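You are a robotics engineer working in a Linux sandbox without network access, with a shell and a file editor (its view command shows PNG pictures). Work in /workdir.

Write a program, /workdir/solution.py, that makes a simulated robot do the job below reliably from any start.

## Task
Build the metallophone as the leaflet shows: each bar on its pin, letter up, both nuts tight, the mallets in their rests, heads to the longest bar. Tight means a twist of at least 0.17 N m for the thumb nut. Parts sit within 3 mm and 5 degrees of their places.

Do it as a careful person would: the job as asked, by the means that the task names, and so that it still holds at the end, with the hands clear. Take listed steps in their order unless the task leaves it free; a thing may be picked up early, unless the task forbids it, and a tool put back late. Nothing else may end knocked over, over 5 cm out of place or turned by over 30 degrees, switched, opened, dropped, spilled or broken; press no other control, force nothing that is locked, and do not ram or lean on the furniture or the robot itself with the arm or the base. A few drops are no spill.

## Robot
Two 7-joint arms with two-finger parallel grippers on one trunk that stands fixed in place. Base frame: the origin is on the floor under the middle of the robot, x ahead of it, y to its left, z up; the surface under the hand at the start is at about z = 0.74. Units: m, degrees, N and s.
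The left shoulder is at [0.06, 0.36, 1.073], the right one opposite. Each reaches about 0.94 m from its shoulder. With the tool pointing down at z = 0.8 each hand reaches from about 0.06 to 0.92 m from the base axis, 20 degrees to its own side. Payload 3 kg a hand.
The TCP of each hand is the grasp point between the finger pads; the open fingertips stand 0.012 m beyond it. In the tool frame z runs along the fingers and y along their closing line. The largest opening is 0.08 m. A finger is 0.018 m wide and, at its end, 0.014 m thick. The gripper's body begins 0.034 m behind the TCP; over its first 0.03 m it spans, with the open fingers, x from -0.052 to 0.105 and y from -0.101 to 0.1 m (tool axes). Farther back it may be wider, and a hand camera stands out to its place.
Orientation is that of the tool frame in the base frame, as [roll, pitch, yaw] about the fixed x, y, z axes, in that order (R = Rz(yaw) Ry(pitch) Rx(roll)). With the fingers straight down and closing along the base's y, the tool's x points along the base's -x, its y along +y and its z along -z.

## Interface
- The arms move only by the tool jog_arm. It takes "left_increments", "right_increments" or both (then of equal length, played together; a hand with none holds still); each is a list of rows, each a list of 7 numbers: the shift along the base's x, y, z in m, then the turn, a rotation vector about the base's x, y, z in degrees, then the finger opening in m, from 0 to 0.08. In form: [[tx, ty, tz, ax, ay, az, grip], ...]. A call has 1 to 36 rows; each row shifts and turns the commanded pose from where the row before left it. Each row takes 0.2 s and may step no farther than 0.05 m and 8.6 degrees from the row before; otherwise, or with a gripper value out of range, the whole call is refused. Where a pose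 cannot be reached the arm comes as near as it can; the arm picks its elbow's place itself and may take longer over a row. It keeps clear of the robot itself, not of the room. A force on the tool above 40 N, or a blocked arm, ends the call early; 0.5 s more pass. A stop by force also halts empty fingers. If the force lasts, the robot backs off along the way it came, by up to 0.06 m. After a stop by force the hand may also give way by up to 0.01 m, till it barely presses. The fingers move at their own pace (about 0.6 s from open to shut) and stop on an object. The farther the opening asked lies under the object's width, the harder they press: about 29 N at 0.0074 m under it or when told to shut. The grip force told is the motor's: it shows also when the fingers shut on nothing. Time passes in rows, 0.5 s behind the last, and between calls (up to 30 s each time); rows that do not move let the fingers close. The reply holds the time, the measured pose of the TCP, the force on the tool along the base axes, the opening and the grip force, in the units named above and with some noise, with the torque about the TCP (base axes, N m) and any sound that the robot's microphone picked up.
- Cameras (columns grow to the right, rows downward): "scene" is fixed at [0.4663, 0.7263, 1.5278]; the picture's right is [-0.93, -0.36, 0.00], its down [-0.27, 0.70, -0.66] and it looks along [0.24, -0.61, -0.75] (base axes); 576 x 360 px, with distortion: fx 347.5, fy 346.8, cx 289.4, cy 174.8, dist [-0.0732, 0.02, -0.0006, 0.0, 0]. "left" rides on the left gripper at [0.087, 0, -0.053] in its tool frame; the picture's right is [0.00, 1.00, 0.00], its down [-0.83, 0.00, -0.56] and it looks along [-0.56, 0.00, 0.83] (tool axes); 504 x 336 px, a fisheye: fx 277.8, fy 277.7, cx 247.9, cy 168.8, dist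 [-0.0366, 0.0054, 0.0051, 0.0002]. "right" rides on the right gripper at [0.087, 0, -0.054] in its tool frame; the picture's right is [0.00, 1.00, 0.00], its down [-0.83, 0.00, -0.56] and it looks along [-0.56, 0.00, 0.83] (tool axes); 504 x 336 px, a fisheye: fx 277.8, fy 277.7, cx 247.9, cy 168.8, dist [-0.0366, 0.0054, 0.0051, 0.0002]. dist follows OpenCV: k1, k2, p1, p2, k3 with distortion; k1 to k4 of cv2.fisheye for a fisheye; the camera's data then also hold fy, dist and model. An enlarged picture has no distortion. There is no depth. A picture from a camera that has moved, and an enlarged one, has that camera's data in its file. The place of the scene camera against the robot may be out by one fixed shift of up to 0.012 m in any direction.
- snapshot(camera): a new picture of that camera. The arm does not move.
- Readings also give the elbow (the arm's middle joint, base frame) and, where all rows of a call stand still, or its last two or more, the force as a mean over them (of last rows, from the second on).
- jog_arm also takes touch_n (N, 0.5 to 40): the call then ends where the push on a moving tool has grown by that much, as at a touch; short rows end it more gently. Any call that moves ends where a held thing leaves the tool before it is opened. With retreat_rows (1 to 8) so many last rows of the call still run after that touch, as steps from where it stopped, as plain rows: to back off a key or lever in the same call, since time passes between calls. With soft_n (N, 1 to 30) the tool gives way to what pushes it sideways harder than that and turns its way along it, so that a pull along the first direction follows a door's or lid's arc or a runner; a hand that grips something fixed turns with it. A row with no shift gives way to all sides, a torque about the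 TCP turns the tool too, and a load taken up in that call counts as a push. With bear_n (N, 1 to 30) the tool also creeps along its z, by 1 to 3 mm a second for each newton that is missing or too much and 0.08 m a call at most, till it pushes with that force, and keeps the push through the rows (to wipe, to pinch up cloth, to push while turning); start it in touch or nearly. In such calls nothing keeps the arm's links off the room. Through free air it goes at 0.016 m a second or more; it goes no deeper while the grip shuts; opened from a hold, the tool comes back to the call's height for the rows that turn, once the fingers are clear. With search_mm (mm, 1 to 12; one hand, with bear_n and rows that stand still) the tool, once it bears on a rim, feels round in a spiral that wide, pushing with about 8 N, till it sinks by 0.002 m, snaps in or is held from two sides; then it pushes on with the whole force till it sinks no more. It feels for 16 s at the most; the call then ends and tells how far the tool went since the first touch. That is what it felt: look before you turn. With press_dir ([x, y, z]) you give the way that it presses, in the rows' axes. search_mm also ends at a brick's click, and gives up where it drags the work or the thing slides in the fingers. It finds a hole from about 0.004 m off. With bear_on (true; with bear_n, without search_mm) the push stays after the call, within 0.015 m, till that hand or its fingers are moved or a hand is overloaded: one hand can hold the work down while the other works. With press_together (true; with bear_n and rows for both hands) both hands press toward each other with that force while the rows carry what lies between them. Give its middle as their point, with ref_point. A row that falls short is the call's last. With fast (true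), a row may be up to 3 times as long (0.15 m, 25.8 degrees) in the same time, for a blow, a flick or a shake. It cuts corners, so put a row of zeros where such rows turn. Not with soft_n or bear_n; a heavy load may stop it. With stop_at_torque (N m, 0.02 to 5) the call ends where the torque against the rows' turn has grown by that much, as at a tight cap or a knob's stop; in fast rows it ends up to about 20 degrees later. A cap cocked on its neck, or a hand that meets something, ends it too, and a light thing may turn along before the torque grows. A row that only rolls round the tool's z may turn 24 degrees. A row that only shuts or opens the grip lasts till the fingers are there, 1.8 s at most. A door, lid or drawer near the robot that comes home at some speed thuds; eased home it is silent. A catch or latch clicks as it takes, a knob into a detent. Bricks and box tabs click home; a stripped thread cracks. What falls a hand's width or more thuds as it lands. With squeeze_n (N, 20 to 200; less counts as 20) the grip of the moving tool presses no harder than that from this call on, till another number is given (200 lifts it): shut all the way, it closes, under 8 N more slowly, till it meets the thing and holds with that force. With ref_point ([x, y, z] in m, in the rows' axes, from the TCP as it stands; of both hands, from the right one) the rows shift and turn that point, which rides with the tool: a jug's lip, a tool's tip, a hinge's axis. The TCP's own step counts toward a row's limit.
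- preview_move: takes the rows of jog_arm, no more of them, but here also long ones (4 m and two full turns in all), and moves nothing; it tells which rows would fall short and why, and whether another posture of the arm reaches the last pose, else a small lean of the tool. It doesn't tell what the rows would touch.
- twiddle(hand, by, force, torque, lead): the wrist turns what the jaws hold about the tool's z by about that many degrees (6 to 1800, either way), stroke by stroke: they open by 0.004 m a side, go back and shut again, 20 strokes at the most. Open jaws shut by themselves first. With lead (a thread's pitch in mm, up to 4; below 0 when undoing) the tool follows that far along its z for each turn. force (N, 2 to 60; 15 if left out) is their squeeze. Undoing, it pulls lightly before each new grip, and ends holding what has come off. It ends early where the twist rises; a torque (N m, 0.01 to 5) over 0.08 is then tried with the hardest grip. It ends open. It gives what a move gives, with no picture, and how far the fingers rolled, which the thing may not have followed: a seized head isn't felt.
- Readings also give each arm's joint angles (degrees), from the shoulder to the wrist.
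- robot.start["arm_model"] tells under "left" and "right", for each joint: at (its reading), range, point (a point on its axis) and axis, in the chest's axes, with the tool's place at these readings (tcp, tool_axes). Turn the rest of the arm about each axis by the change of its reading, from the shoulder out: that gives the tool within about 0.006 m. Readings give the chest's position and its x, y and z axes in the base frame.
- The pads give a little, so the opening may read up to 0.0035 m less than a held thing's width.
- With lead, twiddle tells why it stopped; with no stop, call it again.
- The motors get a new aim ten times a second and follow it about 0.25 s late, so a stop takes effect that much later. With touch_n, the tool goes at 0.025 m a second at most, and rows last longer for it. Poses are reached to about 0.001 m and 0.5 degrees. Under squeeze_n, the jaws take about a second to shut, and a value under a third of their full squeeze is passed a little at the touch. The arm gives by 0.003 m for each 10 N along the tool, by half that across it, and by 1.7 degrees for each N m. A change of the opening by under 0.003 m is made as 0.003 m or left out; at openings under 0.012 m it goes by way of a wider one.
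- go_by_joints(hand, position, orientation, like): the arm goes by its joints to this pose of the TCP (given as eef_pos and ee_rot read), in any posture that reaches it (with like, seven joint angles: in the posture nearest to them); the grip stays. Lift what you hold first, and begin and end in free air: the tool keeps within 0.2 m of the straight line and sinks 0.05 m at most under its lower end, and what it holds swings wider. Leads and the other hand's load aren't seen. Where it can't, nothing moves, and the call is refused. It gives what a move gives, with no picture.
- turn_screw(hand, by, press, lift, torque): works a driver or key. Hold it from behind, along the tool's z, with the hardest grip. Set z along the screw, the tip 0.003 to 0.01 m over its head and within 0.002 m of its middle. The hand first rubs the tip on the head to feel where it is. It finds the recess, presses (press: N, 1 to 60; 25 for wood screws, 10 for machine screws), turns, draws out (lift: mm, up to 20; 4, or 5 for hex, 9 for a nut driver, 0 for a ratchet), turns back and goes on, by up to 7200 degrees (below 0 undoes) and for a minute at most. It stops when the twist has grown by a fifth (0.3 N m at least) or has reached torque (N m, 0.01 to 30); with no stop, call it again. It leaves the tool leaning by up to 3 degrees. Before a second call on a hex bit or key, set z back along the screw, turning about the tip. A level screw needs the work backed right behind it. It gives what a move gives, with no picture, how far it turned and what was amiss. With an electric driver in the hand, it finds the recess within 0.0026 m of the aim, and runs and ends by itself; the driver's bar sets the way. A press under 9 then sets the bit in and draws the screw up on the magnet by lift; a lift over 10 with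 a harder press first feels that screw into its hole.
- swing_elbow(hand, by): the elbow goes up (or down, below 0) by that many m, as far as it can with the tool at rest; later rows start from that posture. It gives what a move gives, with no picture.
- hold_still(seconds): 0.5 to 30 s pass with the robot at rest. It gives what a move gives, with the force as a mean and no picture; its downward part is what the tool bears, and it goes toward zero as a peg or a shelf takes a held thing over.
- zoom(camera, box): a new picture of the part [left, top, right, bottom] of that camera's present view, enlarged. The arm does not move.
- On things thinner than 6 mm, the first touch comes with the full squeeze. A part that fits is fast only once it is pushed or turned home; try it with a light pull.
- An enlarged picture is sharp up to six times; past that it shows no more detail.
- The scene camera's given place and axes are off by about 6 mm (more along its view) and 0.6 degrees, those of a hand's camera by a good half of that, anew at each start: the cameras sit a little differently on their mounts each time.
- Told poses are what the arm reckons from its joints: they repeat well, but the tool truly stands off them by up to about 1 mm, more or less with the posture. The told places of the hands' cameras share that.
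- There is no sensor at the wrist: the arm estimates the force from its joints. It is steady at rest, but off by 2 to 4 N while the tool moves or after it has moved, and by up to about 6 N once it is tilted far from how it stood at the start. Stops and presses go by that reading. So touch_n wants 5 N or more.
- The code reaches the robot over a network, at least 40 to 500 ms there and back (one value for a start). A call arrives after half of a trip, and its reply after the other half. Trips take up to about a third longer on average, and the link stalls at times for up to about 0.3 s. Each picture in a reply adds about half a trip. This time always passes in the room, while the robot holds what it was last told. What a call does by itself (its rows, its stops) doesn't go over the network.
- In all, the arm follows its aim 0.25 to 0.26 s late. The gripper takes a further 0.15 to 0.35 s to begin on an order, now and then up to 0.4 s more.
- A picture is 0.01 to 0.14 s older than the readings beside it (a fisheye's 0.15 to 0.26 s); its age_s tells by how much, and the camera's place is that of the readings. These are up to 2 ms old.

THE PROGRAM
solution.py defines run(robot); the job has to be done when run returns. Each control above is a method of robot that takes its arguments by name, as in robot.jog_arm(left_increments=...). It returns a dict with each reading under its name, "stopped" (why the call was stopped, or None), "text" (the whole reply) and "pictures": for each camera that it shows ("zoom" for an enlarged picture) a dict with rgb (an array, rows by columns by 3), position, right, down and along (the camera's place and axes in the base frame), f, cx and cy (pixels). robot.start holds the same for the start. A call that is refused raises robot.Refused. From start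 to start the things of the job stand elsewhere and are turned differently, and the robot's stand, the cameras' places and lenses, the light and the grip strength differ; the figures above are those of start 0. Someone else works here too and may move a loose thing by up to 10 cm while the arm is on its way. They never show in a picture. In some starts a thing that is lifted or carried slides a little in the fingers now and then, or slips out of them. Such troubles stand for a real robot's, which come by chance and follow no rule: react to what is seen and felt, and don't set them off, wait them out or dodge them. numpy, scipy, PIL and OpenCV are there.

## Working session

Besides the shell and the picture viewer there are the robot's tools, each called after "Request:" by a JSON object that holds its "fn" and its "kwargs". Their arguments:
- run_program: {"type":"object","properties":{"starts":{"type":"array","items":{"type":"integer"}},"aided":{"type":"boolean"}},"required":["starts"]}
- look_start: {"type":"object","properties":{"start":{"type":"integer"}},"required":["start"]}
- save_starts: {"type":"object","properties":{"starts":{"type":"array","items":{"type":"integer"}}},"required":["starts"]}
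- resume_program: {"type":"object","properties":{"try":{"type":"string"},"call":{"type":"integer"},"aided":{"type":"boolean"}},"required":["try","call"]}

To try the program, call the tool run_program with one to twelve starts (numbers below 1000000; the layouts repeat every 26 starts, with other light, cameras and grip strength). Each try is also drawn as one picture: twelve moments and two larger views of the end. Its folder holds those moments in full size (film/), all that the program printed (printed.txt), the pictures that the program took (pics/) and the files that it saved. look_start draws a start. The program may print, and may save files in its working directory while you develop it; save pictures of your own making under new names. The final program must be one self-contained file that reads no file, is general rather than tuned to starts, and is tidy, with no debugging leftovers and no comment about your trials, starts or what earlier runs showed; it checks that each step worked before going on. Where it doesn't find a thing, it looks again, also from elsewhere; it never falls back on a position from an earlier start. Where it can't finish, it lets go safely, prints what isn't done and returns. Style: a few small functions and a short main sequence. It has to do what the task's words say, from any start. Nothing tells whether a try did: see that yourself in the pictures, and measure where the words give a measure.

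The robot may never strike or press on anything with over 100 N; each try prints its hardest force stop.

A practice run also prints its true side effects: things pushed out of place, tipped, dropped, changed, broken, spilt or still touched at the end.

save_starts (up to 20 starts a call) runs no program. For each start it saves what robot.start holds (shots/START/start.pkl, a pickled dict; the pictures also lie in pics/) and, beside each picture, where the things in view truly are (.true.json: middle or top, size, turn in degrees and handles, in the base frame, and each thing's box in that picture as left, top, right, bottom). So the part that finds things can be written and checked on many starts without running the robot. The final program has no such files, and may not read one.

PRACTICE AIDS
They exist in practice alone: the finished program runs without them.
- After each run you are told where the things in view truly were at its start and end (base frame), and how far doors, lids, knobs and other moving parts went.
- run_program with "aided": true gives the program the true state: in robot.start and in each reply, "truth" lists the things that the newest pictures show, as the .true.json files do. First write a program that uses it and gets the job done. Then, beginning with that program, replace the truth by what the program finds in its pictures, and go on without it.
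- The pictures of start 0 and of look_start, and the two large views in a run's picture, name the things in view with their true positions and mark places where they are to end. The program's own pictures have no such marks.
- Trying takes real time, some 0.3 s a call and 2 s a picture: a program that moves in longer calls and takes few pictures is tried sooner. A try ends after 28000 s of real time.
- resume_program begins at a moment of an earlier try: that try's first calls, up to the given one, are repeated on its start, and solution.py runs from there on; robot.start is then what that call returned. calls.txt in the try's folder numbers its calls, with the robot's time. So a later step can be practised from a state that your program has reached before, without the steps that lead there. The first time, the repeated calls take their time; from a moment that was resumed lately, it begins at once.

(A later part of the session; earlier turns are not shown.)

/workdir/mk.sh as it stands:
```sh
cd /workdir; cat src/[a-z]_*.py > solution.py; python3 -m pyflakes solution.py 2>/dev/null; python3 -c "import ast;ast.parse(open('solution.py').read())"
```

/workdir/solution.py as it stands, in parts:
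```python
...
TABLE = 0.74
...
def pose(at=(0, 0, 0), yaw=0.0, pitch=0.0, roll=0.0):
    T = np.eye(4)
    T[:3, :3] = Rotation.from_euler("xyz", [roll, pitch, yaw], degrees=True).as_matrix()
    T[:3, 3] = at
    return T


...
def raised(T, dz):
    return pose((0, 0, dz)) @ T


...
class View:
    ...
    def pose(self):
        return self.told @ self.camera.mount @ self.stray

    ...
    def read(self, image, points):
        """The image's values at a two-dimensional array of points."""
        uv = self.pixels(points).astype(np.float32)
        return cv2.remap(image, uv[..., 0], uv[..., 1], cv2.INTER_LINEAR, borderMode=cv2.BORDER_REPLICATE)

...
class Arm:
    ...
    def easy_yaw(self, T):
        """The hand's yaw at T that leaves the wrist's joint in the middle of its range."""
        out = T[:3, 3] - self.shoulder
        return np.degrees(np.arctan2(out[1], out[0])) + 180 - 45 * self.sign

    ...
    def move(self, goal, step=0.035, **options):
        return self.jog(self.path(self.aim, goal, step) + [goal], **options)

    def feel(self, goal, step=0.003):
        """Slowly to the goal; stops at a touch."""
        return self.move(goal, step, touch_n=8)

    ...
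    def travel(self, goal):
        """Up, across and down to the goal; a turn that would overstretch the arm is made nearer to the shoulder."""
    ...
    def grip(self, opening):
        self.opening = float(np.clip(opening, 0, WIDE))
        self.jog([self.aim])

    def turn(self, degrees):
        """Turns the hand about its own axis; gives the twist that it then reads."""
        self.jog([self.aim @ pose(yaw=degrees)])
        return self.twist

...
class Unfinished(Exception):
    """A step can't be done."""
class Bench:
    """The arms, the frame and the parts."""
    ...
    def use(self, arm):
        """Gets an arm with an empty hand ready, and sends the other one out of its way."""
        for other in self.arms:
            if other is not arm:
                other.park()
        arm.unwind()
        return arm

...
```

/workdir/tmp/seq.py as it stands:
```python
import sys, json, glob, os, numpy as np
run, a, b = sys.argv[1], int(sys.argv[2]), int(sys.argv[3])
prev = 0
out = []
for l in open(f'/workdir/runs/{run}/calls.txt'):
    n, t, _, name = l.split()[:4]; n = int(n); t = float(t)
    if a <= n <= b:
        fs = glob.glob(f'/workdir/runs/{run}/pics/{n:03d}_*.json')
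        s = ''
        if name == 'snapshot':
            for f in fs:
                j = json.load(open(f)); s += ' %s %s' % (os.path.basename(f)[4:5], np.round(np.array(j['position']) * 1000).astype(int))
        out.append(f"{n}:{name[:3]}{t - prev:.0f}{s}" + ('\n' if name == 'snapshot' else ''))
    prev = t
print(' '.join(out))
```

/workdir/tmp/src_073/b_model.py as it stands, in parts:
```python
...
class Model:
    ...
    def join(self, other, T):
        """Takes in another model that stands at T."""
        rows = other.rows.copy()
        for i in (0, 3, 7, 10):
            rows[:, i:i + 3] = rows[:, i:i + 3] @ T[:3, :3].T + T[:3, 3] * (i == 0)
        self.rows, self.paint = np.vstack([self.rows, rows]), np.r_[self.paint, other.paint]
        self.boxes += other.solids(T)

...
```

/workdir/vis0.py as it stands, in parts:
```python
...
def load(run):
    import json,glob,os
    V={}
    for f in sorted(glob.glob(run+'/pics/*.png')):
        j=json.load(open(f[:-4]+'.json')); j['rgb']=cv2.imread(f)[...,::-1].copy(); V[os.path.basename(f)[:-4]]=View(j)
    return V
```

```bash
cd /workdir && python3 tmp/seq.py 073_start129 500 650 | cut -c1-900; for s in $(seq 128 139); do python3 - <<E
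L=[l.split() for l in open('runs/073_start$s/calls.txt')]
out=[]
for i,l in enumerate(L):
    if l[3]=='twiddle':
        j=i+1
        while L[j][3]=='jog_arm': j+=1
        out.append('%s(%.0fs,+%d)'%(l[0],float(l[1])-float(L[i-1][1]),j-i-1))
print($s,' '.join(out))
E
done
```

```text
500:jog2 501:jog3 502:sna0 l [751 165 893]
 503:zoo0 504:jog6 505:sna0
 506:zoo0 507:jog5 508:jog2 509:sna0
 510:zoo0 511:twi63 512:jog1 513:jog2 514:jog1 515:sna0
 516:zoo0 517:jog8 518:jog1 519:jog3 520:twi65 521:jog7 522:twi26 523:jog6 524:jog1 525:jog1 526:jog1 527:jog1 528:jog1 529:jog1 530:jog1 531:jog1 532:jog1 533:jog1 534:jog1 535:jog1 536:jog1 537:jog1 538:jog1 539:jog2 540:jog1 541:sna0
 542:zoo0 543:jog8 544:jog4 545:jog1 546:sna0
 547:zoo0 548:jog6 549:sna0 l [599 566 834]
 550:zoo0 551:jog4 552:jog2 553:jog1 554:sna0
 555:jog2 556:jog1 557:sna0
 558:jog2 559:sna0 l [750 335 890]
 560:jog2 561:jog3 562:sna0
 563:zoo0 564:jog5 565:sna0
 566:zoo0 567:jog5 568:jog2 569:sna0
 570:zoo0 571:twi54 572:jog1 573:jog2 574:jog2 575:sna0
 576:zoo0 577:jog8 578:jog1 579:jog3 580:twi65 581:jog7 582:twi28 583:jog2 584:jog1 585:jog1 586:jog1 587:jog1 588:jog1 589:jog1 590:jog1 591:jog1 592:jog1 593:jog1 594:jog1 595:jog1 596:jog1 597:jog1 598:jog1 599:jog1 600:jog1 601:jog1 602:jog1 603:jog1 604:jog1 605:jog1 606:jog1 607:jog1 608:jog1 609:jog1 610:jog1 611:jog2 612:jog2 613:jog1 614:sna0
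 615:zoo0 616:jog9 617:jog3 618:sna0 r [ 751 -176  908]
 619:zoo0 620:jog8 621:jog2 622:jog1 623:sna0 z [ 750 -176  892]
 624:zoo0 625:jog7 626:sna0
 627:zoo0 628:jog4 629:jog2 630:jog1 631:jog2 632:jog2 633:jog4 634:jog2 635:sna0
 636:zoo0 637:jog4 638:sna0
 639:zoo0 640:jog4 641:jog1 642:sna0
 643:zoo0 644:jog4 645:jog2 646:sna0
 647:zoo0 648:jog2 649:jog2 650:jog2
128 470(62s,+3) 479(64s,+1) 481(60s,+20) 542(53s,+3) 551(64s,+1) 553(34s,+35)
129 511(63s,+3) 520(65s,+1) 522(26s,+18) 571(54s,+3) 580(65s,+1) 582(28s,+31)
130 520(61s,+3) 529(65s,+1) 531(38s,+21) 583(53s,+3) 592(62s,+1) 594(28s,+19)
131 447(62s,+3) 456(64s,+1) 458(29s,+18) 534(53s,+3) 543(65s,+1) 545(27s,+33)
132 554(62s,+3) 563(64s,+1) 565(17s,+18) 624(53s,+3) 633(64s,+1) 635(34s,+38)
133 502(62s,+3) 511(64s,+1) 513(50s,+26) 571(60s,+3) 580(63s,+1) 582(28s,+27)
134 585(65s,+3) 594(67s,+1) 596(55s,+20) 657(55s,+3) 666(65s,+1) 668(27s,+19)
135 528(60s,+3) 537(64s,+1) 539(26s,+32) 607(53s,+3) 616(62s,+1) 618(26s,+30)
136 452(61s,+3) 461(62s,+1) 463(25s,+20) 514(52s,+3) 523(62s,+1) 525(25s,+37)
137 480(63s,+3) 489(65s,+1) 491(26s,+17) 554(54s,+3) 563(66s,+1) 565(27s,+35)
138 516(62s,+3) 525(65s,+1) 527(26s,+19) 577(53s,+3) 586(64s,+1) 588(34s,+19)
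139 556(54s,+3) 565(66s,+1) 567(35s,+24) 622(55s,+3) 631(65s,+1) 633(29s,+18)
```

```bash
cd /workdir && cat > tmp/probe_tail.py <<'E'


def run(robot):
    bench = Bench(robot)
    nuts = [t for t in robot.start.get("truth", []) if "nut" in t["name"]]
    for arm, y in zip(bench.arms, (0.249, -0.091)):
        at = pose((0.7495, y, TABLE + 0.077))
        bench.use(arm).opening = 0.04
        hand = pose((*at[:2, 3], TABLE + 0.077 + 0.016), arm.easy_yaw(at) + 20)
        arm.travel(raised(hand, 0.04))
        def angle():
            r = robot.snapshot(camera=arm.side)
            return [{k: v for k, v in t.items() if k in ("centre", "turned", "yaw", "turn", "turn_deg")} for t in r["truth"] if "nut" in t["name"] and abs(t["centre"][1] - y) < 0.02]
        print(arm.side, "before", angle())
        arm.feel(hand)
        idle = np.mean([arm.turn(-1) for _ in range(8)])
        arm.grip(0)
        for _ in range(14):
            tw = arm.turn(-1.0) - idle
            print("  twist %.3f width %.4f" % (tw, arm.width), angle())
            if tw > 0.35: break
        arm.grip(0.04)
        arm.move(raised(hand, 0.04))
        print(arm.side, "after", angle())
E
cat tmp/final_073.py tmp/probe_tail.py > solution.py; python3 -c "
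import json,glob
f=glob.glob('shots/0/pics/*.true.json')[0]; j=json.load(open(f)); print(json.dumps(j)[:700])"
```

```text
{"time_s": 0.0, "things": [{"name": "metallophone frame", "centre": [0.755, 0.057, 0.784], "size": [0.37, 0.22, 0.089], "yaw": 177.0, "tilt": 0, "foot_top_z": [0.74, 0.829], "box": [217, 113, 356, 211]}, {"name": "pin rail", "centre": [0.765, 0.438, 0.77], "size": [0.368, 0.018, 0.033], "yaw": 0.0, "tilt": 0, "foot_top_z": [0.754, 0.787], "box": [155, 233, 298, 298]}, {"name": "keeper strip", "centre": [0.748, -0.272, 0.759], "size": [0.368, 0.018, 0.01], "yaw": 1.0, "tilt": 0, "foot_top_z": [0.754, 0.764], "box": [275, 88, 375, 112]}, {"name": "red tone bar", "centre": [0.838, -0.159, 0.757], "size": [0.025, 0.15, 0.006], "yaw": -89.0, "tilt": 0, "foot_top_z": [0.754, 0.76], "box": [267, 10
```

Request:
{"fn": "resume_program", "kwargs": {"try": "073_start129", "call": 700, "aided": true}}

```text
start 129: the program crashed; ended at 1729 s after 0 calls; force stops 0; side effects: none; picture: runs/074_start129/film.png
truly, at the start (base frame, m): metallophone frame middle [0.791, 0.076, 0.784], turned -88.0 degrees; pin rail middle [0.765, 0.438, 0.77], turned 0.0 degrees; keeper strip middle [0.769, -0.281, 0.759], turned 1.0 degrees; red tone bar middle [0.86, -0.168, 0.757], turned -89.0 degrees; orange tone bar middle [0.673, 0.385, 0.757], turned -90.0 degrees; yellow tone bar middle [0.858, 0.327, 0.757], turned -90.0 degrees; green tone bar middle [0.676, -0.23, 0.757], turned -89.0 degrees; teal tone bar middle [0.858, 0.385, 0.757], turned -90.0 degrees; blue tone bar middle [0.674, -0.172, 0.757], turned -89.0 degrees; purple tone bar middle [0.673, 0.327, 0.757], turned -90.0 degrees; white tone bar middle [0.861, -0.226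, 0.757], turned -89.0 degrees; mallet middle [0.765, 0.483, 0.758], turned 180.0 degrees; mallet middle [0.77, -0.327, 0.758], turned -179.0 degrees; thumb nut middle [0.608, 0.481, 0.751], turned 180.0 degrees; thumb nut middle [0.613, -0.327, 0.751], turned -179.0 degrees; keeper tray middle [0.769, -0.246, 0.749], turned -89.0 degrees
truly, at the end (base frame, m): metallophone frame middle [0.678, 0.079, 0.784], turned -90.0 degrees; pin rail middle [0.75, 0.08, 0.79], turned -90.0 degrees; keeper strip middle [0.75, 0.079, 0.812], turned 90.0 degrees; red tone bar middle [0.709, 0.212, 0.791], turned -90.0 degrees; orange tone bar middle [0.711, 0.174, 0.791], turned -90.0 degrees; yellow tone bar middle [0.713, 0.136, 0.791], turned -90.0 degrees; green tone bar middle [0.714, 0.1, 0.791], turned -91.0 degrees; teal tone bar middle [0.716, 0.06, 0.791], turned -88.0 degrees; blue tone bar middle [0.718, 0.022, 0.791], turned -90.0 degrees; purple tone bar middle [0.719, -0.015, 0.791], turned -90.0 degrees; white tone bar middle [0.719, -0.053, 0.791], turned -91.0 degrees; mallet middle [0.614, 0.079, 0.768], turned -91.0 degrees; mallet middle [0.584, 0.08, 0.768], turned -90.0 degrees; thumb nut middle [0.75, 0.249, 0.823], turned 154.0 degrees; thumb nut middle [0.749, -0.091, 0.823], turned 114.0 degrees; pin rail tray middle [0.765, 0.403, 0.749], turned -90.0 degrees
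Traceback (most recent call last):
  File "solution.py", line 1469, in run
    bench = Bench(robot)
  File "solution.py", line 714, in __init__
    self.arms = [Arm(robot, "left"), Arm(robot, "right")]
                 ~~~^^^^^^^^^^^^^^^
  File "solution.py", line 559, in __init__
    self.lens = robot.start["pictures"][side]
                ~~~~~~~~~~~~~~~~~~~~~~~^^^^^^
KeyError: 'left'
```

```bash
cd /workdir && python3 - <<'E'
s=open('tmp/probe_tail.py').read()
s=s.replace("    bench = Bench(robot)\n","    robot.start['pictures'] = {c: robot.snapshot(camera=c)['pictures'][c] for c in ('left', 'right')}\n    bench = Bench(robot)\n")
s=s.replace("""[{k: v for k, v in t.items() if k in ("centre", "turned", "yaw", "turn", "turn_deg")} for t""","[t['yaw'] for t")
open('tmp/probe_tail.py','w').write(s)
E
cat tmp/final_073.py tmp/probe_tail.py > solution.py
```

```text
(no output)
```

Request:
{"fn": "resume_program", "kwargs": {"try": "073_start129", "call": 700, "aided": true}}

```text
start 129: the program ran to its end; ended at 1783 s after 51 calls; force stops 0; side effects: none; picture: runs/075_start129/film.png
truly, at the start (base frame, m): metallophone frame middle [0.791, 0.076, 0.784], turned -88.0 degrees; pin rail middle [0.765, 0.438, 0.77], turned 0.0 degrees; keeper strip middle [0.769, -0.281, 0.759], turned 1.0 degrees; red tone bar middle [0.86, -0.168, 0.757], turned -89.0 degrees; orange tone bar middle [0.673, 0.385, 0.757], turned -90.0 degrees; yellow tone bar middle [0.858, 0.327, 0.757], turned -90.0 degrees; green tone bar middle [0.676, -0.23, 0.757], turned -89.0 degrees; teal tone bar middle [0.858, 0.385, 0.757], turned -90.0 degrees; blue tone bar middle [0.674, -0.172, 0.757], turned -89.0 degrees; purple tone bar middle [0.673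, 0.327, 0.757], turned -90.0 degrees; white tone bar middle [0.861, -0.226, 0.757], turned -89.0 degrees; mallet middle [0.765, 0.483, 0.758], turned 180.0 degrees; mallet middle [0.77, -0.327, 0.758], turned -179.0 degrees; thumb nut middle [0.608, 0.481, 0.751], turned 180.0 degrees; thumb nut middle [0.613, -0.327, 0.751], turned -179.0 degrees; keeper tray middle [0.769, -0.246, 0.749], turned -89.0 degrees
truly, at the end (base frame, m): metallophone frame middle [0.678, 0.079, 0.784], turned -90.0 degrees; pin rail middle [0.75, 0.08, 0.79], turned -90.0 degrees; keeper strip middle [0.75, 0.079, 0.812], turned 90.0 degrees; red tone bar middle [0.709, 0.212, 0.791], turned -90.0 degrees; orange tone bar middle [0.711, 0.174, 0.791], turned -90.0 degrees; yellow tone bar middle [0.713, 0.136, 0.791], turned -90.0 degrees; green tone bar middle [0.714, 0.1, 0.791], turned -91.0 degrees; teal tone bar middle [0.716, 0.06, 0.791], turned -88.0 degrees; blue tone bar middle [0.718, 0.022, 0.791], turned -90.0 degrees; purple tone bar middle [0.719, -0.015, 0.791], turned -90.0 degrees; white tone bar middle [0.719, -0.053, 0.791], turned -91.0 degrees; mallet middle [0.614, 0.079, 0.768], turned -91.0 degrees; mallet middle [0.584, 0.081, 0.768], turned -90.0 degrees; thumb nut middle [0.75, 0.249, 0.823], turned 154.0 degrees; thumb nut middle [0.749, -0.091, 0.823], turned 114.0 degrees; keeper tray middle [0.769, -0.246, 0.749], turned -89.0 degrees
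left before [154.0]
  twist -0.019 width 0.0230 [154.0]
  twist -0.099 width 0.0228 [154.0]
  twist -0.079 width 0.0226 [154.0]
  twist -0.009 width 0.0224 [154.0]
  twist 0.231 width 0.0224 [154.0]
  twist 0.281 width 0.0224 [154.0]
  twist 0.281 width 0.0224 [154.0]
  twist 0.441 width 0.0224 [154.0]
left after [154.0]
right before [114.0]
  twist 0.369 width 0.0238 [114.0]
right after [114.0]
```

```bash
cd /workdir && cp tmp/final_073.py solution.py && cat tmp/pl.py; python3 tmp/pl.py 073_start132 230 400 | cut -c1-3000
```

```text
import sys, glob, json, numpy as np
run, a, b = sys.argv[1], int(sys.argv[2]), int(sys.argv[3])
fs = sorted(glob.glob(f'/workdir/runs/{run}/pics/*.json'), key=lambda f: int(f.split('/')[-1].split('_')[0]))
print('; '.join('%s %s' % (f.split('/')[-1][:-5], np.round(np.array(json.load(open(f))['position']) * 1000, 1)) for f in fs if a <= int(f.split('/')[-1].split('_')[0]) <= b and 'zoom' in f))
235_zoom [ 752.4 -274.7  887.7]; 238_zoom [ 752.8 -275.3  847.5]; 247_zoom [802.6  50.2 887.7]; 251_zoom [802.3  48.  874. ]; 255_zoom [802.5  49.2 861.1]; 261_zoom [802.2  50.3 943.6]; 267_zoom [928.8 334.7 905.7]; 270_zoom [931.  334.1 863.7]; 280_zoom [791.9  10.8 905.7]; 283_zoom [784.6  10.4 894.3]; 287_zoom [790.6  11.2 879.6]; 290_zoom [791.4  10.7 905. ]; 293_zoom [784.5  10.1 894.3]; 298_zoom [790.   10.5 893.1]; 302_zoom [785.9  10.3 883.7]; 305_zoom [785.8  10.2 906.7]; 308_zoom [790.8  10.1 893.1]; 312_zoom [789.8  10.3 878.7]; 315_zoom [789.9  10.1 904.6]; 319_zoom [784.9   9.  894.4]; 323_zoom [791.   10.1 879.5]; 342_zoom [748.7 396.8 922.5]; 346_zoom [933.4 333.9 886.7]; 349_zoom [933.4 333.8 845.3]; 359_zoom [793.5   8.6 885.2]; 362_zoom [790.5  10.6 875.4]; 366_zoom [791.   11.4 863.2]; 372_zoom [803.8  10.3 941.2]; 378_zoom [ 751.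  -218.2  889. ]; 381_zoom [ 751.3 -216.5  847.7]; 390_zoom [806.  -25.6 886.5]; 393_zoom [805.6 -28.2 874. ]; 398_zoom [805.7 -27.4 862.1]
```

```bash
cd /workdir && python3 tmp/pl.py 073_start134 260 460 | cut -c1-4000
```

```text
263_zoom [ 744.6 -229.8  905.3]; 266_zoom [ 745.  -229.5  864.3]; 276_zoom [791.6  99.9 903.4]; 279_zoom [792.   98.2 890.4]; 283_zoom [792.8  99.6 879.6]; 290_zoom [751.8 -24.2 941.6]; 295_zoom [929.7 386.5 906. ]; 298_zoom [930.4 384.7 863.3]; 308_zoom [792.8  59.9 903.6]; 311_zoom [782.1  61.6 892.3]; 315_zoom [788.1  61.9 881.3]; 318_zoom [787.7  61.3 901.6]; 322_zoom [781.9  62.  892.2]; 326_zoom [789.   61.4 881.2]; 329_zoom [789.2  61.8 903. ]; 332_zoom [781.   61.5 892. ]; 336_zoom [786.7  61.8 881.6]; 339_zoom [786.3  61.8 902.1]; 343_zoom [781.8  62.7 891.9]; 347_zoom [791.9  61.7 878. ]; 366_zoom [734.2 416.8 923. ]; 370_zoom [933.1 385.8 884.8]; 373_zoom [931.8 385.9 845.2]; 383_zoom [798.8  64.9 885.5]; 386_zoom [792.7  62.7 870. ]; 390_zoom [792.6  62.8 859.4]; 396_zoom [804.   61.7 940.5]; 401_zoom [ 740.6 -172.2  905.5]; 404_zoom [ 738.9 -170.8  862.4]; 413_zoom [793.9  24.2 902.9]; 416_zoom [794.7  23.5 888.1]; 420_zoom [794.4  24.  877.4]; 427_zoom [806.   23.5 940.4]; 431_zoom [757.8 327.  886.6]; 434_zoom [758.  327.1 844.7]; 443_zoom [809.1 -12.8 884.6]; 447_zoom [808.8 -13.9 870.1]; 451_zoom [808.8 -14.3 859.4]; 457_zoom [808.7 -14.1 939.6]
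```

```bash
cd /workdir && python3 - <<'E'
from PIL import Image, ImageDraw
import glob
tiles=[]
for r,ns in (('073_start134',(307,308,310,311,314,315)),('073_start132',(279,280,282,283,286,287))):
    for n in ns:
        p=glob.glob(f'runs/{r}/pics/{n}_*.png')[0]
        im=Image.open(p).convert('RGB'); im.thumbnail((504,400)); ImageDraw.Draw(im).text((4,4),p[5:],fill='yellow'); tiles.append(im)
M=Image.new('RGB',(904*2,400*3))
for i,t in enumerate(tiles):
    k=i%6
    M.paste(t,((i//6)*904+(k%2)*504,(k//2)*400))
M.save('tmp/m.png')
E
```

```text
(no output)
```

View /workdir/tmp/m.png

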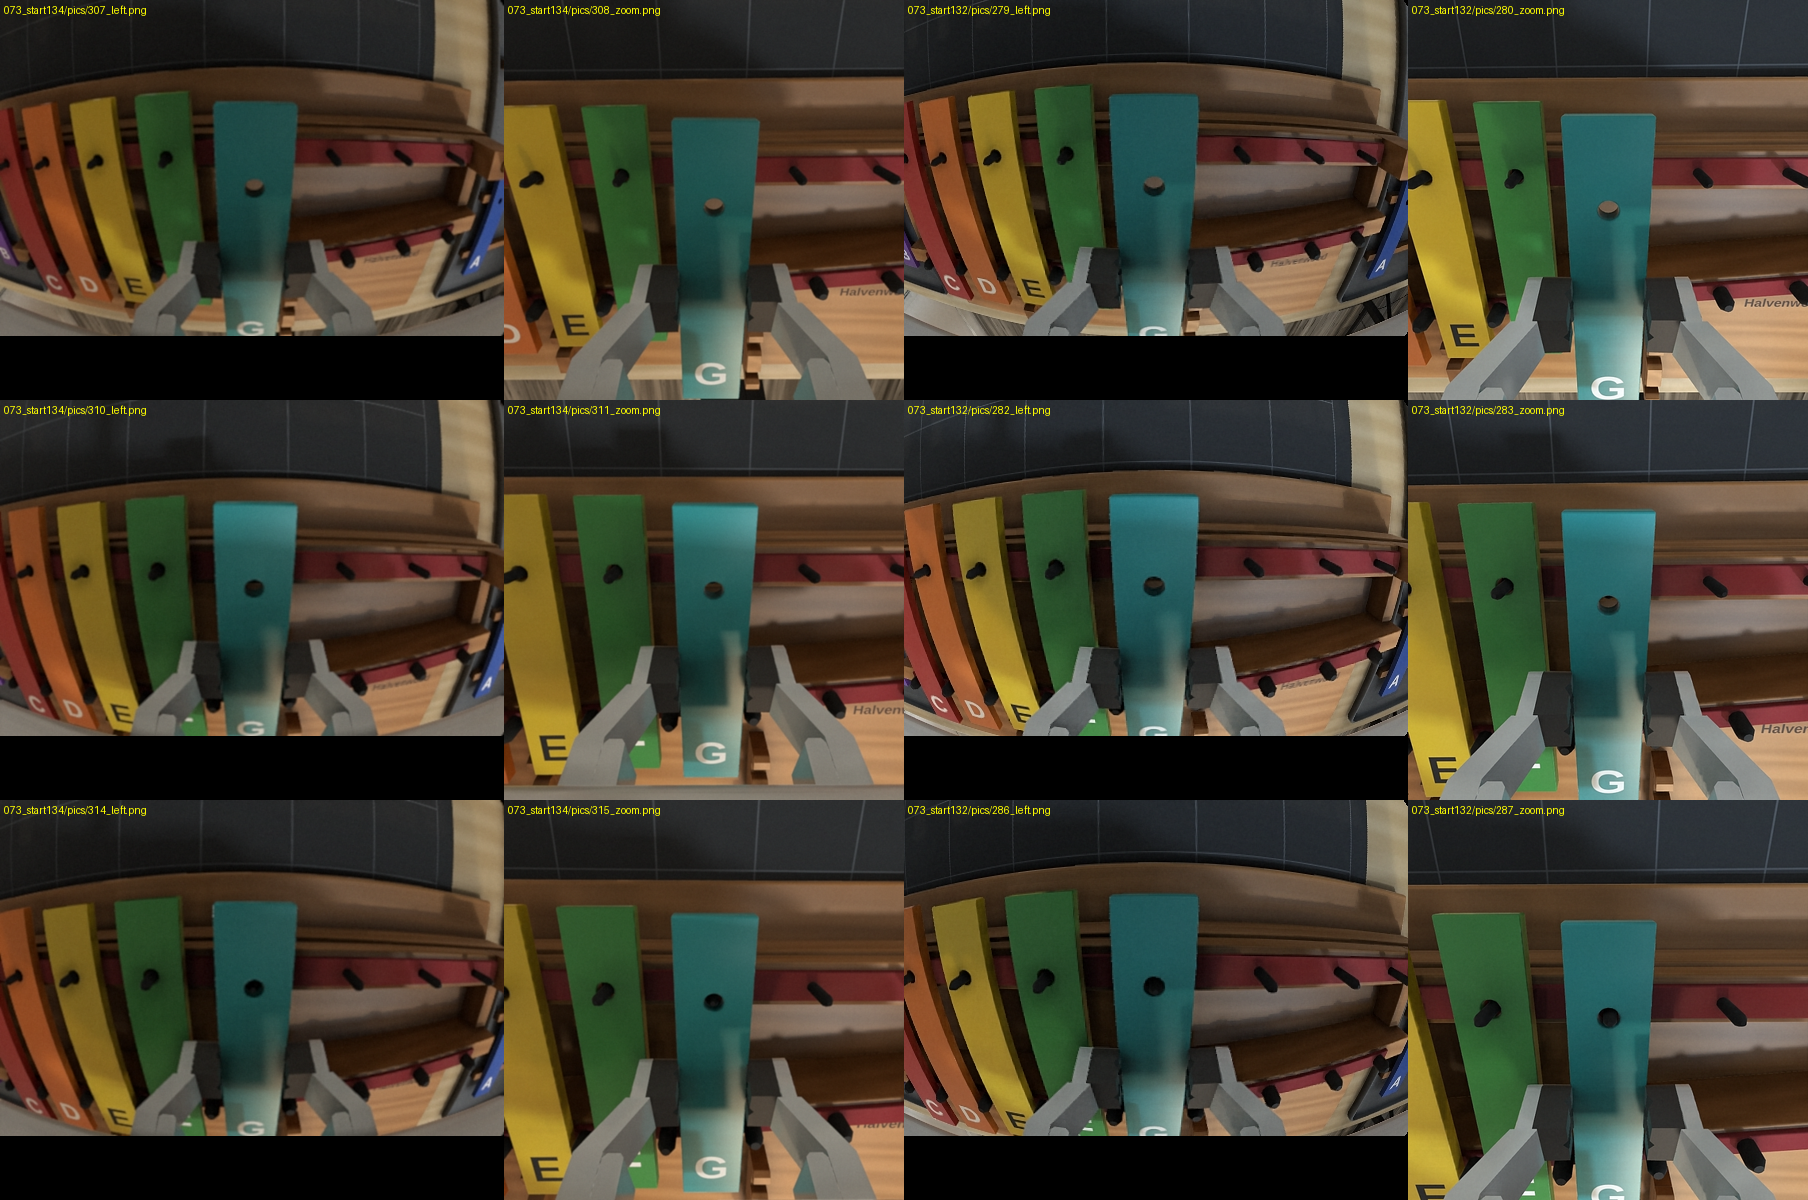

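```bash
cd /workdir && sed -n 60,120p src/z_dev.py; grep -n "#dev" src/*.py | cut -c1-170; ls tmp | head -100; ls runs | tail -40
```

```text
    log("=====", part.name); dbg_checkpoint(bench); _install(bench, part)
_tighten = tighten
def tighten(bench, nut):
    if "RESUME" in globals() and any(p.seated for p in bench.parts[bench.parts.index(nut) + 1:]): return
    _tighten(bench, nut)
_fit_all = fit_all
def fit_all(bench, parts):
    if "RESUME" in globals() and all(p.seated for p in parts): return
    _fit_all(bench, parts)
def run(robot):
    global Bench, survey, bring_frame_near
    if "RESUME" in globals():
        Bench = lambda r: dbg_restore(r, RESUME); survey = bring_frame_near = lambda b: None
    else: Bench = lambda r: _Bench(_Spy(r))
    _run(robot); log("END real", round(time.time() - _D["t0"]))
src/e_arm.py:39:        self.force = np.array(reply[self.side + "_contact_force"])  #dev
src/e_arm.py:116:                log("DETOUR", *ends)  #dev
src/e_arm.py:128:            log("UNWIND", self.side, self.joints)  #dev
src/f_find.py:106:    dbg_fit(part, views, T, part.pose, sure, hiders)  #dev
src/f_find.py:118:    log("stud", round(sure, 2), gap(seat, T)[:3] * 1000, T)  #dev
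src/f_find.py:158:    log("recognise", part.name, round(merit, 2), T, dbg_err(part, T) if merit else "")  #dev
src/f_find.py:190:    log("calibrate", arm.side, (gap(np.eye(4), arm.camera.mount) / spread(1, 1)).round(2), [round(support(bars[0].model, bars[0].pose, [v]), 2) for v in
src/f_find.py:250:    for m, G in found: log("  round", round(m, 2), G, dbg_err(part, G))  #dev
src/f_find.py:284:        log("face", part.name, round(up, 2), round(down, 2))  #dev
src/f_find.py:288:    log("face", part.name, np.array(letters) * 100)  #dev
src/g_job.py:81:    log("choose", part.name, round(best[0]), best[1].side, best[2], best[3], best[1].joints)  #dev
src/g_job.py:109:    if part.kind == "bar": log("letter", part.name, np.array([lettering(part, T, v) for v in views for T in (part.pose, part.pose @ pose(yaw=180))]))  #d
src/g_job.py:114:        log("blocked", (gap(hand, arm.at) / spread(1, 1)).round(1), arm.force)  #dev
src/g_job.py:119:    log("gripped", arm.width, inv(arm.at) @ part.pose, (gap(hand, arm.at) / spread(1, 1)).round(1), arm.force)  #dev
src/g_job.py:147:    log("held", inv(arm.at) @ part.pose)  #dev
src/g_job.py:185:    log("comes_free", np.array([on_table, at_hand]) * 100)  #dev
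src/g_job.py:210:        log("align", round(miss(part, goal) * 1000, 2), (gap(goal, part.pose) / spread(1, 1)).round(2))  #dev
src/g_job.py:234:        log("lowered", round(drop * 1000, 1), (gap(goal, part.pose) / spread(1, 1)).round(2), arm.force)  #dev
src/g_job.py:294:    log("handed", taker.width, taker.at, taker.force, giver.force, taker.joints)  #dev
src/g_job.py:307:    log("offset", part.name, off.round(2))  #dev
src/g_job.py:316:    log("MISHAP", part.name, mishap)  #dev
src/g_job.py:354:        log("frame carried", arm.width)  #dev
src/g_job.py:442:            log("idle", round(idle, 2))  #dev
src/g_job.py:443:            log("twists", np.array(twists[4:]), [round(w * 1000, 1) for w in widths])  #dev
src/g_job.py:445:    log("twists NOT", np.array(twists[4:]), [round(w * 1000, 1) for w in widths])  #dev
a.png
b.png
c.png
c1.py
c2.py
c2_0.pkl
c2_0.txt
c2_1.pkl
c2_1.txt
c3.py
c3_0.pkl
c3_0.txt
c3_1.pkl
c4.py
c5.py
c6.py
cal19.npy
cal_041_start26.pkl
cal_041_start27.pkl
cal_041_start28.pkl
cal_041_start29.pkl
cal_041_start30.pkl
cal_041_start31.pkl
cal_041_start32.pkl
cal_041_start33.pkl
cal_041_start34.pkl
cal_041_start35.pkl
cal_041_start36.pkl
cal_041_start43.pkl
cal_044_start1.pkl
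cal_044_start12.pkl
cal_044_start14.pkl
cal_044_start2.pkl
cal_044_start20.pkl
cal_044_start22.pkl
cal_044_start24.pkl
cal_044_start25.pkl
cal_044_start27.pkl
cal_044_start3.pkl
cal_044_start6.pkl
cal_044_start8.pkl
cal_045_start44.pkl
cal_045_start45.pkl
cal_045_start46.pkl
cal_045_start47.pkl
cal_045_start48.pkl
cal_045_start49.pkl
cal_045_start50.pkl
cal_045_start51.pkl
cal_045_start52.pkl
cal_045_start53.pkl
cal_045_start54.pkl
cal_045_start55.pkl
cols.pkl
dims.pkl
e.py
e1.py
endmont.py
ex_flip.py
ex_lever.py
ex_lost.py
ex_nut.py
ex_one.py
ex_stress.py
ex_two.py
ex_two2.py
exp_drift.py
exp_m.py
exp_n.py
exp_tw.py
final_047.py
final_064.py
final_073.py
lost.pkl
m.png
pl.py
probe_tail.py
s134.png
s136.png
sc0.png
sc18.png
sc9.png
seq.py
sol_013.py
src_025
src_038
src_041
src_045
src_046
src_064
src_073
t1.py
t2.py
v.py
x.py
x1.py
x2.py
x3.py
058_start16
059_start16
060_start16
061_start16
062_start16
063_start3
064_start116
064_start117
064_start118
064_start119
064_start120
064_start121
064_start122
064_start123
064_start124
064_start125
064_start126
064_start127
065_start122
066_start122
067_start119
068_start122
069_start122
070_start122
071_start122
072_start122
073_start128
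073_start129
073_start130
073_start131
073_start132
073_start133
073_start134
073_start135
073_start136
073_start137
073_start138
073_start139
074_start129
075_start129
```

```bash
cd /workdir && cat tmp/ex_two2.py; echo ------; cat tmp/ex_lever.py; sh mk.sh; cat >> solution.py <<'E'

_inst2 = install
def install(bench, part):
    if part.name == "blue bar": raise Unfinished("enough")
    _inst2(bench, part)
E
```

```text
def _tr(arm, tag):
    r = arm.robot.snapshot(camera=arm.side)
    s = "; ".join("%s %s yaw %s tilt %s" % (t["name"][-4:], t["centre"], t["yaw"], t["tilt"]) for t in r["truth"] if ("nut" in t["name"] or "tray" in t["name"]) and t["centre"][1] > 0.15)
    r = arm.robot.hold_still(seconds=0.5)
    log(tag, s, arm.width, "F", np.array(r["left_contact_force"]), np.array(r["left_torque"]), "R", np.array(r["right_contact_force"]), r["left_grip_force"])
def run(robot):
    bench = _Bench(_Spy(robot)); L, R = bench.arms
    R.travel(pose((0.55, -0.1, 0.95), 180))
    hand = pose((0.574, 0.528, 0.7585), 90) @ pose(pitch=15)
    L.opening = 0.04; L.travel(raised(hand, 0.03)); _tr(L, "over"); L.feel(hand); L.grip(0); _tr(L, "gripped")
    hand = pose((0.0, -0.17, 0)) @ hand
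    L.move(hand, 0.006); _tr(L, "dragged")
    r = L.robot.snapshot(camera="left")
    nut = [t for t in r["truth"] if "nut" in t["name"] and t["centre"][1] > 0.15][0]
    a = np.radians(nut["yaw"] - 180)
    spot = np.array(nut["centre"][:2]) + 0.085 * np.array([np.sin(a), -np.cos(a)])
    R.grip(0)
    P = pose((*spot, 0.772), 75) @ pose(pitch=-45)
    log("stretch", R.stretch(P), R.heading(P), P)
    R.travel(pose((-0.03, -0.1, 0.06)) @ P); R.move(raised(P, 0.02), 0.01); R.feel(raised(P, -0.008)); log("R at", R.at); _tr(L, "touched")
    for k in range(12):
        R.move(raised(R.aim, -0.0012)); r = L.robot.hold_still(seconds=0.5)
        if r["right_contact_force"][2] > 28: break
    _tr(L, "pinned")
    for k in range(4):
        L.grip(0.034); r = L.robot.snapshot(camera="left")
        nut = [t for t in r["truth"] if "nut" in t["name"] and t["centre"][1] > 0.15][0]
        if nut["tilt"] > 12 or nut["centre"][2] > 0.762: break
        hand = pose((*nut["centre"][:2], nut["centre"][2] + 0.0065), nut["yaw"] - 90) @ pose(pitch=5)
        L.move(raised(hand, 0.003), 0.003); L.feel(hand); L.grip(0); _tr(L, "regripped")
        for dz in range(2, 15, 1):
            L.move(raised(hand, dz * MM), 0.003); _tr(L, "pull %g" % dz)
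            if L.width < 0.023: break
------

def _tr(arm, tag):
    r = arm.robot.snapshot(camera=arm.side)
    ts = [t for t in r["truth"] if ("nut" in t["name"] or "tray" in t["name"]) and t["centre"][1] > 0.15]
    s = "; ".join("%s %s yaw %s tilt %s" % (t["name"][-4:], t["centre"], t["yaw"], t["tilt"]) for t in ts)
    r = arm.robot.hold_still(seconds=0.5)
    log(tag, s, arm.width, "F", np.array(r["left_contact_force"]), np.array(r["left_torque"]))
    return [t for t in ts if "nut" in t["name"]][0]
def run(robot):
    bench = _Bench(_Spy(robot)); L, R = bench.arms
    spot = pose((0.574, 0.528, 0.7555), 90)
    def at(p, up=0): return raised(spot @ pose(pitch=-p) @ pose_mm(5, 0, 3), up)
    L.opening = 0.034; L.travel(raised(at(30), 0.03)); nut = _tr(L, "over")
    L.feel(at(30)); log(L.at); _tr(L, "down")
    for p in range(32, 70, 2):
        free = L.feel(at(p)); _tr(L, "pitch %d" % p); log(L.at)
        if not free or L.force[2] > 7: break
    L.grip(0); _tr(L, "gripped")
    base = L.aim
    heel = pose(base[:3, 3] + (0, -0.055, -0.002), 90)
    for a in range(1, 16):
        L.move(heel @ pose(pitch=-a) @ inv(heel) @ base); _tr(L, "lever %d" % a)
        if L.width < 0.02: break
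    L.move(raised(L.aim, 0.015), 0.003); _tr(L, "lifted")
```

Request:
{"fn": "run_program", "kwargs": {"starts": [132,134,126], "aided": true}}

```text
start 132: the program ran to its end; ended at 566 s after 274 calls; force stops 0; side effects: none; picture: runs/076_start132/film.png
truly, at the start (base frame, m): metallophone frame middle [0.758, 0.021, 0.784], turned -167.0 degrees; pin rail middle [0.765, 0.388, 0.77], turned 0.0 degrees; keeper strip middle [0.76, -0.328, 0.759], turned 1.0 degrees; red tone bar middle [0.851, -0.216, 0.757], turned -89.0 degrees; orange tone bar middle [0.672, 0.335, 0.757], turned -90.0 degrees; yellow tone bar middle [0.857, 0.277, 0.757], turned -90.0 degrees; green tone bar middle [0.667, -0.277, 0.757], turned -89.0 degrees; teal tone bar middle [0.857, 0.335, 0.757], turned -90.0 degrees; blue tone bar middle [0.665, -0.219, 0.757], turned -89.0 degrees; purple tone bar middle [0.672, 0.277, 0.757], turned -90.0 degrees; white tone bar middle [0.852, -0.274, 0.757], turned -89.0 degrees; mallet middle [0.765, 0.434, 0.758], turned 180.0 degrees; mallet middle [0.761, -0.374, 0.758], turned -179.0 degrees; thumb nut middle [0.608, 0.431, 0.751], turned -180.0 degrees; thumb nut middle [0.604, -0.374, 0.751], turned -179.0 degrees; keeper tray middle [0.76, -0.293, 0.749], turned -89.0 degrees
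truly, at the end (base frame, m): metallophone frame middle [0.68, 0.03, 0.784], turned -90.0 degrees; pin rail middle [0.752, 0.03, 0.79], turned 90.0 degrees; keeper strip middle [0.76, -0.328, 0.759], turned 1.0 degrees; red tone bar middle [0.711, 0.163, 0.791], turned -90.0 degrees; orange tone bar middle [0.713, 0.125, 0.791], turned -89.0 degrees; yellow tone bar middle [0.715, 0.086, 0.791], turned -90.0 degrees; green tone bar middle [0.717, 0.049, 0.791], turned -91.0 degrees; teal tone bar middle [0.718, 0.011, 0.791], turned -90.0 degrees; blue tone bar middle [0.665, -0.219, 0.757], turned -89.0 degrees; purple tone bar middle [0.673, 0.277, 0.757], turned -90.0 degrees; white tone bar middle [0.852, -0.274, 0.757], turned -89.0 degrees; mallet middle [0.765, 0.434, 0.758], turned -180.0 degrees; mallet middle [0.761, -0.374, 0.758], turned -179.0 degrees; thumb nut middle [0.608, 0.431, 0.751], turned -180.0 degrees; thumb nut middle [0.604, -0.374, 0.751], turned -179.0 degrees; pin rail tray middle [0.765, 0.353, 0.749], turned -90.0 degrees
Not done: enough. Not in place: blue bar, purple bar, white bar, keeper strip, thumb nut, thumb nut, mallet, mallet.

start 134: the program ran to its end; ended at 679 s after 283 calls; force stops 0; side effects: none; picture: runs/076_start134/film.png
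truly, at the start (base frame, m): metallophone frame middle [0.742, 0.072, 0.784], turned -89.0 degrees; pin rail middle [0.765, 0.438, 0.77], turned 0.0 degrees; keeper strip middle [0.765, -0.281, 0.759], turned 2.0 degrees; red tone bar middle [0.852, -0.166, 0.757], turned -88.0 degrees; orange tone bar middle [0.673, 0.385, 0.757], turned -90.0 degrees; yellow tone bar middle [0.858, 0.327, 0.757], turned -90.0 degrees; green tone bar middle [0.67, -0.232, 0.757], turned -88.0 degrees; teal tone bar middle [0.858, 0.385, 0.757], turned -90.0 degrees; blue tone bar middle [0.667, -0.174, 0.757], turned -88.0 degrees; purple tone bar middle [0.673, 0.327, 0.757], turned -90.0 degrees; white tone bar middle [0.855, -0.224, 0.757], turned -88.0 degrees; mallet middle [0.765, 0.483, 0.758], turned 180.0 degrees; mallet middle [0.767, -0.326, 0.758], turned -178.0 degrees; thumb nut middle [0.608, 0.481, 0.751], turned 180.0 degrees; thumb nut middle [0.61, -0.33, 0.751], turned -178.0 degrees; pin rail tray middle [0.765, 0.403, 0.749], turned -90.0 degrees
truly, at the end (base frame, m): metallophone frame middle [0.679, 0.081, 0.784], turned -90.0 degrees; pin rail middle [0.751, 0.08, 0.79], turned -90.0 degrees; keeper strip middle [0.765, -0.281, 0.759], turned 2.0 degrees; red tone bar middle [0.71, 0.213, 0.791], turned -90.0 degrees; orange tone bar middle [0.712, 0.175, 0.791], turned -90.0 degrees; yellow tone bar middle [0.714, 0.137, 0.791], turned -90.0 degrees; green tone bar middle [0.716, 0.099, 0.791], turned -90.0 degrees; teal tone bar middle [0.717, 0.061, 0.791], turned -90.0 degrees; blue tone bar middle [0.667, -0.174, 0.757], turned -88.0 degrees; purple tone bar middle [0.673, 0.327, 0.757], turned -90.0 degrees; white tone bar middle [0.855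, -0.224, 0.757], turned -88.0 degrees; mallet middle [0.765, 0.483, 0.758], turned 180.0 degrees; mallet middle [0.767, -0.326, 0.758], turned -178.0 degrees; thumb nut middle [0.608, 0.481, 0.751], turned 180.0 degrees; thumb nut middle [0.61, -0.33, 0.751], turned -178.0 degrees; pin rail tray middle [0.765, 0.403, 0.749], turned -90.0 degrees
Not done: enough. Not in place: blue bar, purple bar, white bar, keeper strip, thumb nut, thumb nut, mallet, mallet.

start 126: the program ran to its end; ended at 649 s after 317 calls; force stops 0; side effects: none; picture: runs/076_start126/film.png
truly, at the start (base frame, m): metallophone frame middle [0.767, 0.074, 0.784], turned -86.0 degrees; pin rail middle [0.765, 0.438, 0.77], turned 0.0 degrees; keeper strip middle [0.755, -0.286, 0.759], turned 1.0 degrees; red tone bar middle [0.846, -0.174, 0.757], turned -89.0 degrees; orange tone bar middle [0.673, 0.385, 0.757], turned -90.0 degrees; yellow tone bar middle [0.858, 0.327, 0.757], turned -90.0 degrees; green tone bar middle [0.662, -0.233, 0.757], turned -89.0 degrees; teal tone bar middle [0.858, 0.385, 0.757], turned -90.0 degrees; blue tone bar middle [0.661, -0.175, 0.757], turned -89.0 degrees; purple tone bar middle [0.673, 0.327, 0.757], turned -90.0 degrees; white tone bar middle [0.847, -0.232, 0.757], turned -89.0 degrees; mallet middle [0.765, 0.483, 0.758], turned 180.0 degrees; mallet middle [0.755, -0.331, 0.758], turned -179.0 degrees; thumb nut middle [0.608, 0.481, 0.751], turned 180.0 degrees; thumb nut middle [0.598, -0.33, 0.751], turned -179.0 degrees; keeper tray middle [0.754, -0.251, 0.749], turned -89.0 degrees
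truly, at the end (base frame, m): metallophone frame middle [0.68, 0.077, 0.784], turned -90.0 degrees; pin rail middle [0.752, 0.076, 0.79], turned -90.0 degrees; keeper strip middle [0.755, -0.286, 0.759], turned 1.0 degrees; red tone bar middle [0.71, 0.21, 0.791], turned -90.0 degrees; orange tone bar middle [0.712, 0.171, 0.791], turned -90.0 degrees; yellow tone bar middle [0.715, 0.133, 0.791], turned -90.0 degrees; green tone bar middle [0.717, 0.097, 0.791], turned -91.0 degrees; teal tone bar middle [0.718, 0.057, 0.791], turned -90.0 degrees; blue tone bar middle [0.661, -0.175, 0.757], turned -89.0 degrees; purple tone bar middle [0.673, 0.327, 0.757], turned -90.0 degrees; white tone bar middle [0.847, -0.232, 0.757], turned -89.0 degrees; mallet middle [0.765, 0.483, 0.758], turned 180.0 degrees; mallet middle [0.755, -0.331, 0.758], turned -179.0 degrees; thumb nut middle [0.608, 0.481, 0.751], turned 180.0 degrees; thumb nut middle [0.598, -0.33, 0.751], turned -179.0 degrees; pin rail tray middle [0.765, 0.403, 0.749], turned -90.0 degrees
Not done: enough. Not in place: blue bar, purple bar, white bar, keeper strip, thumb nut, thumb nut, mallet, mallet.
```

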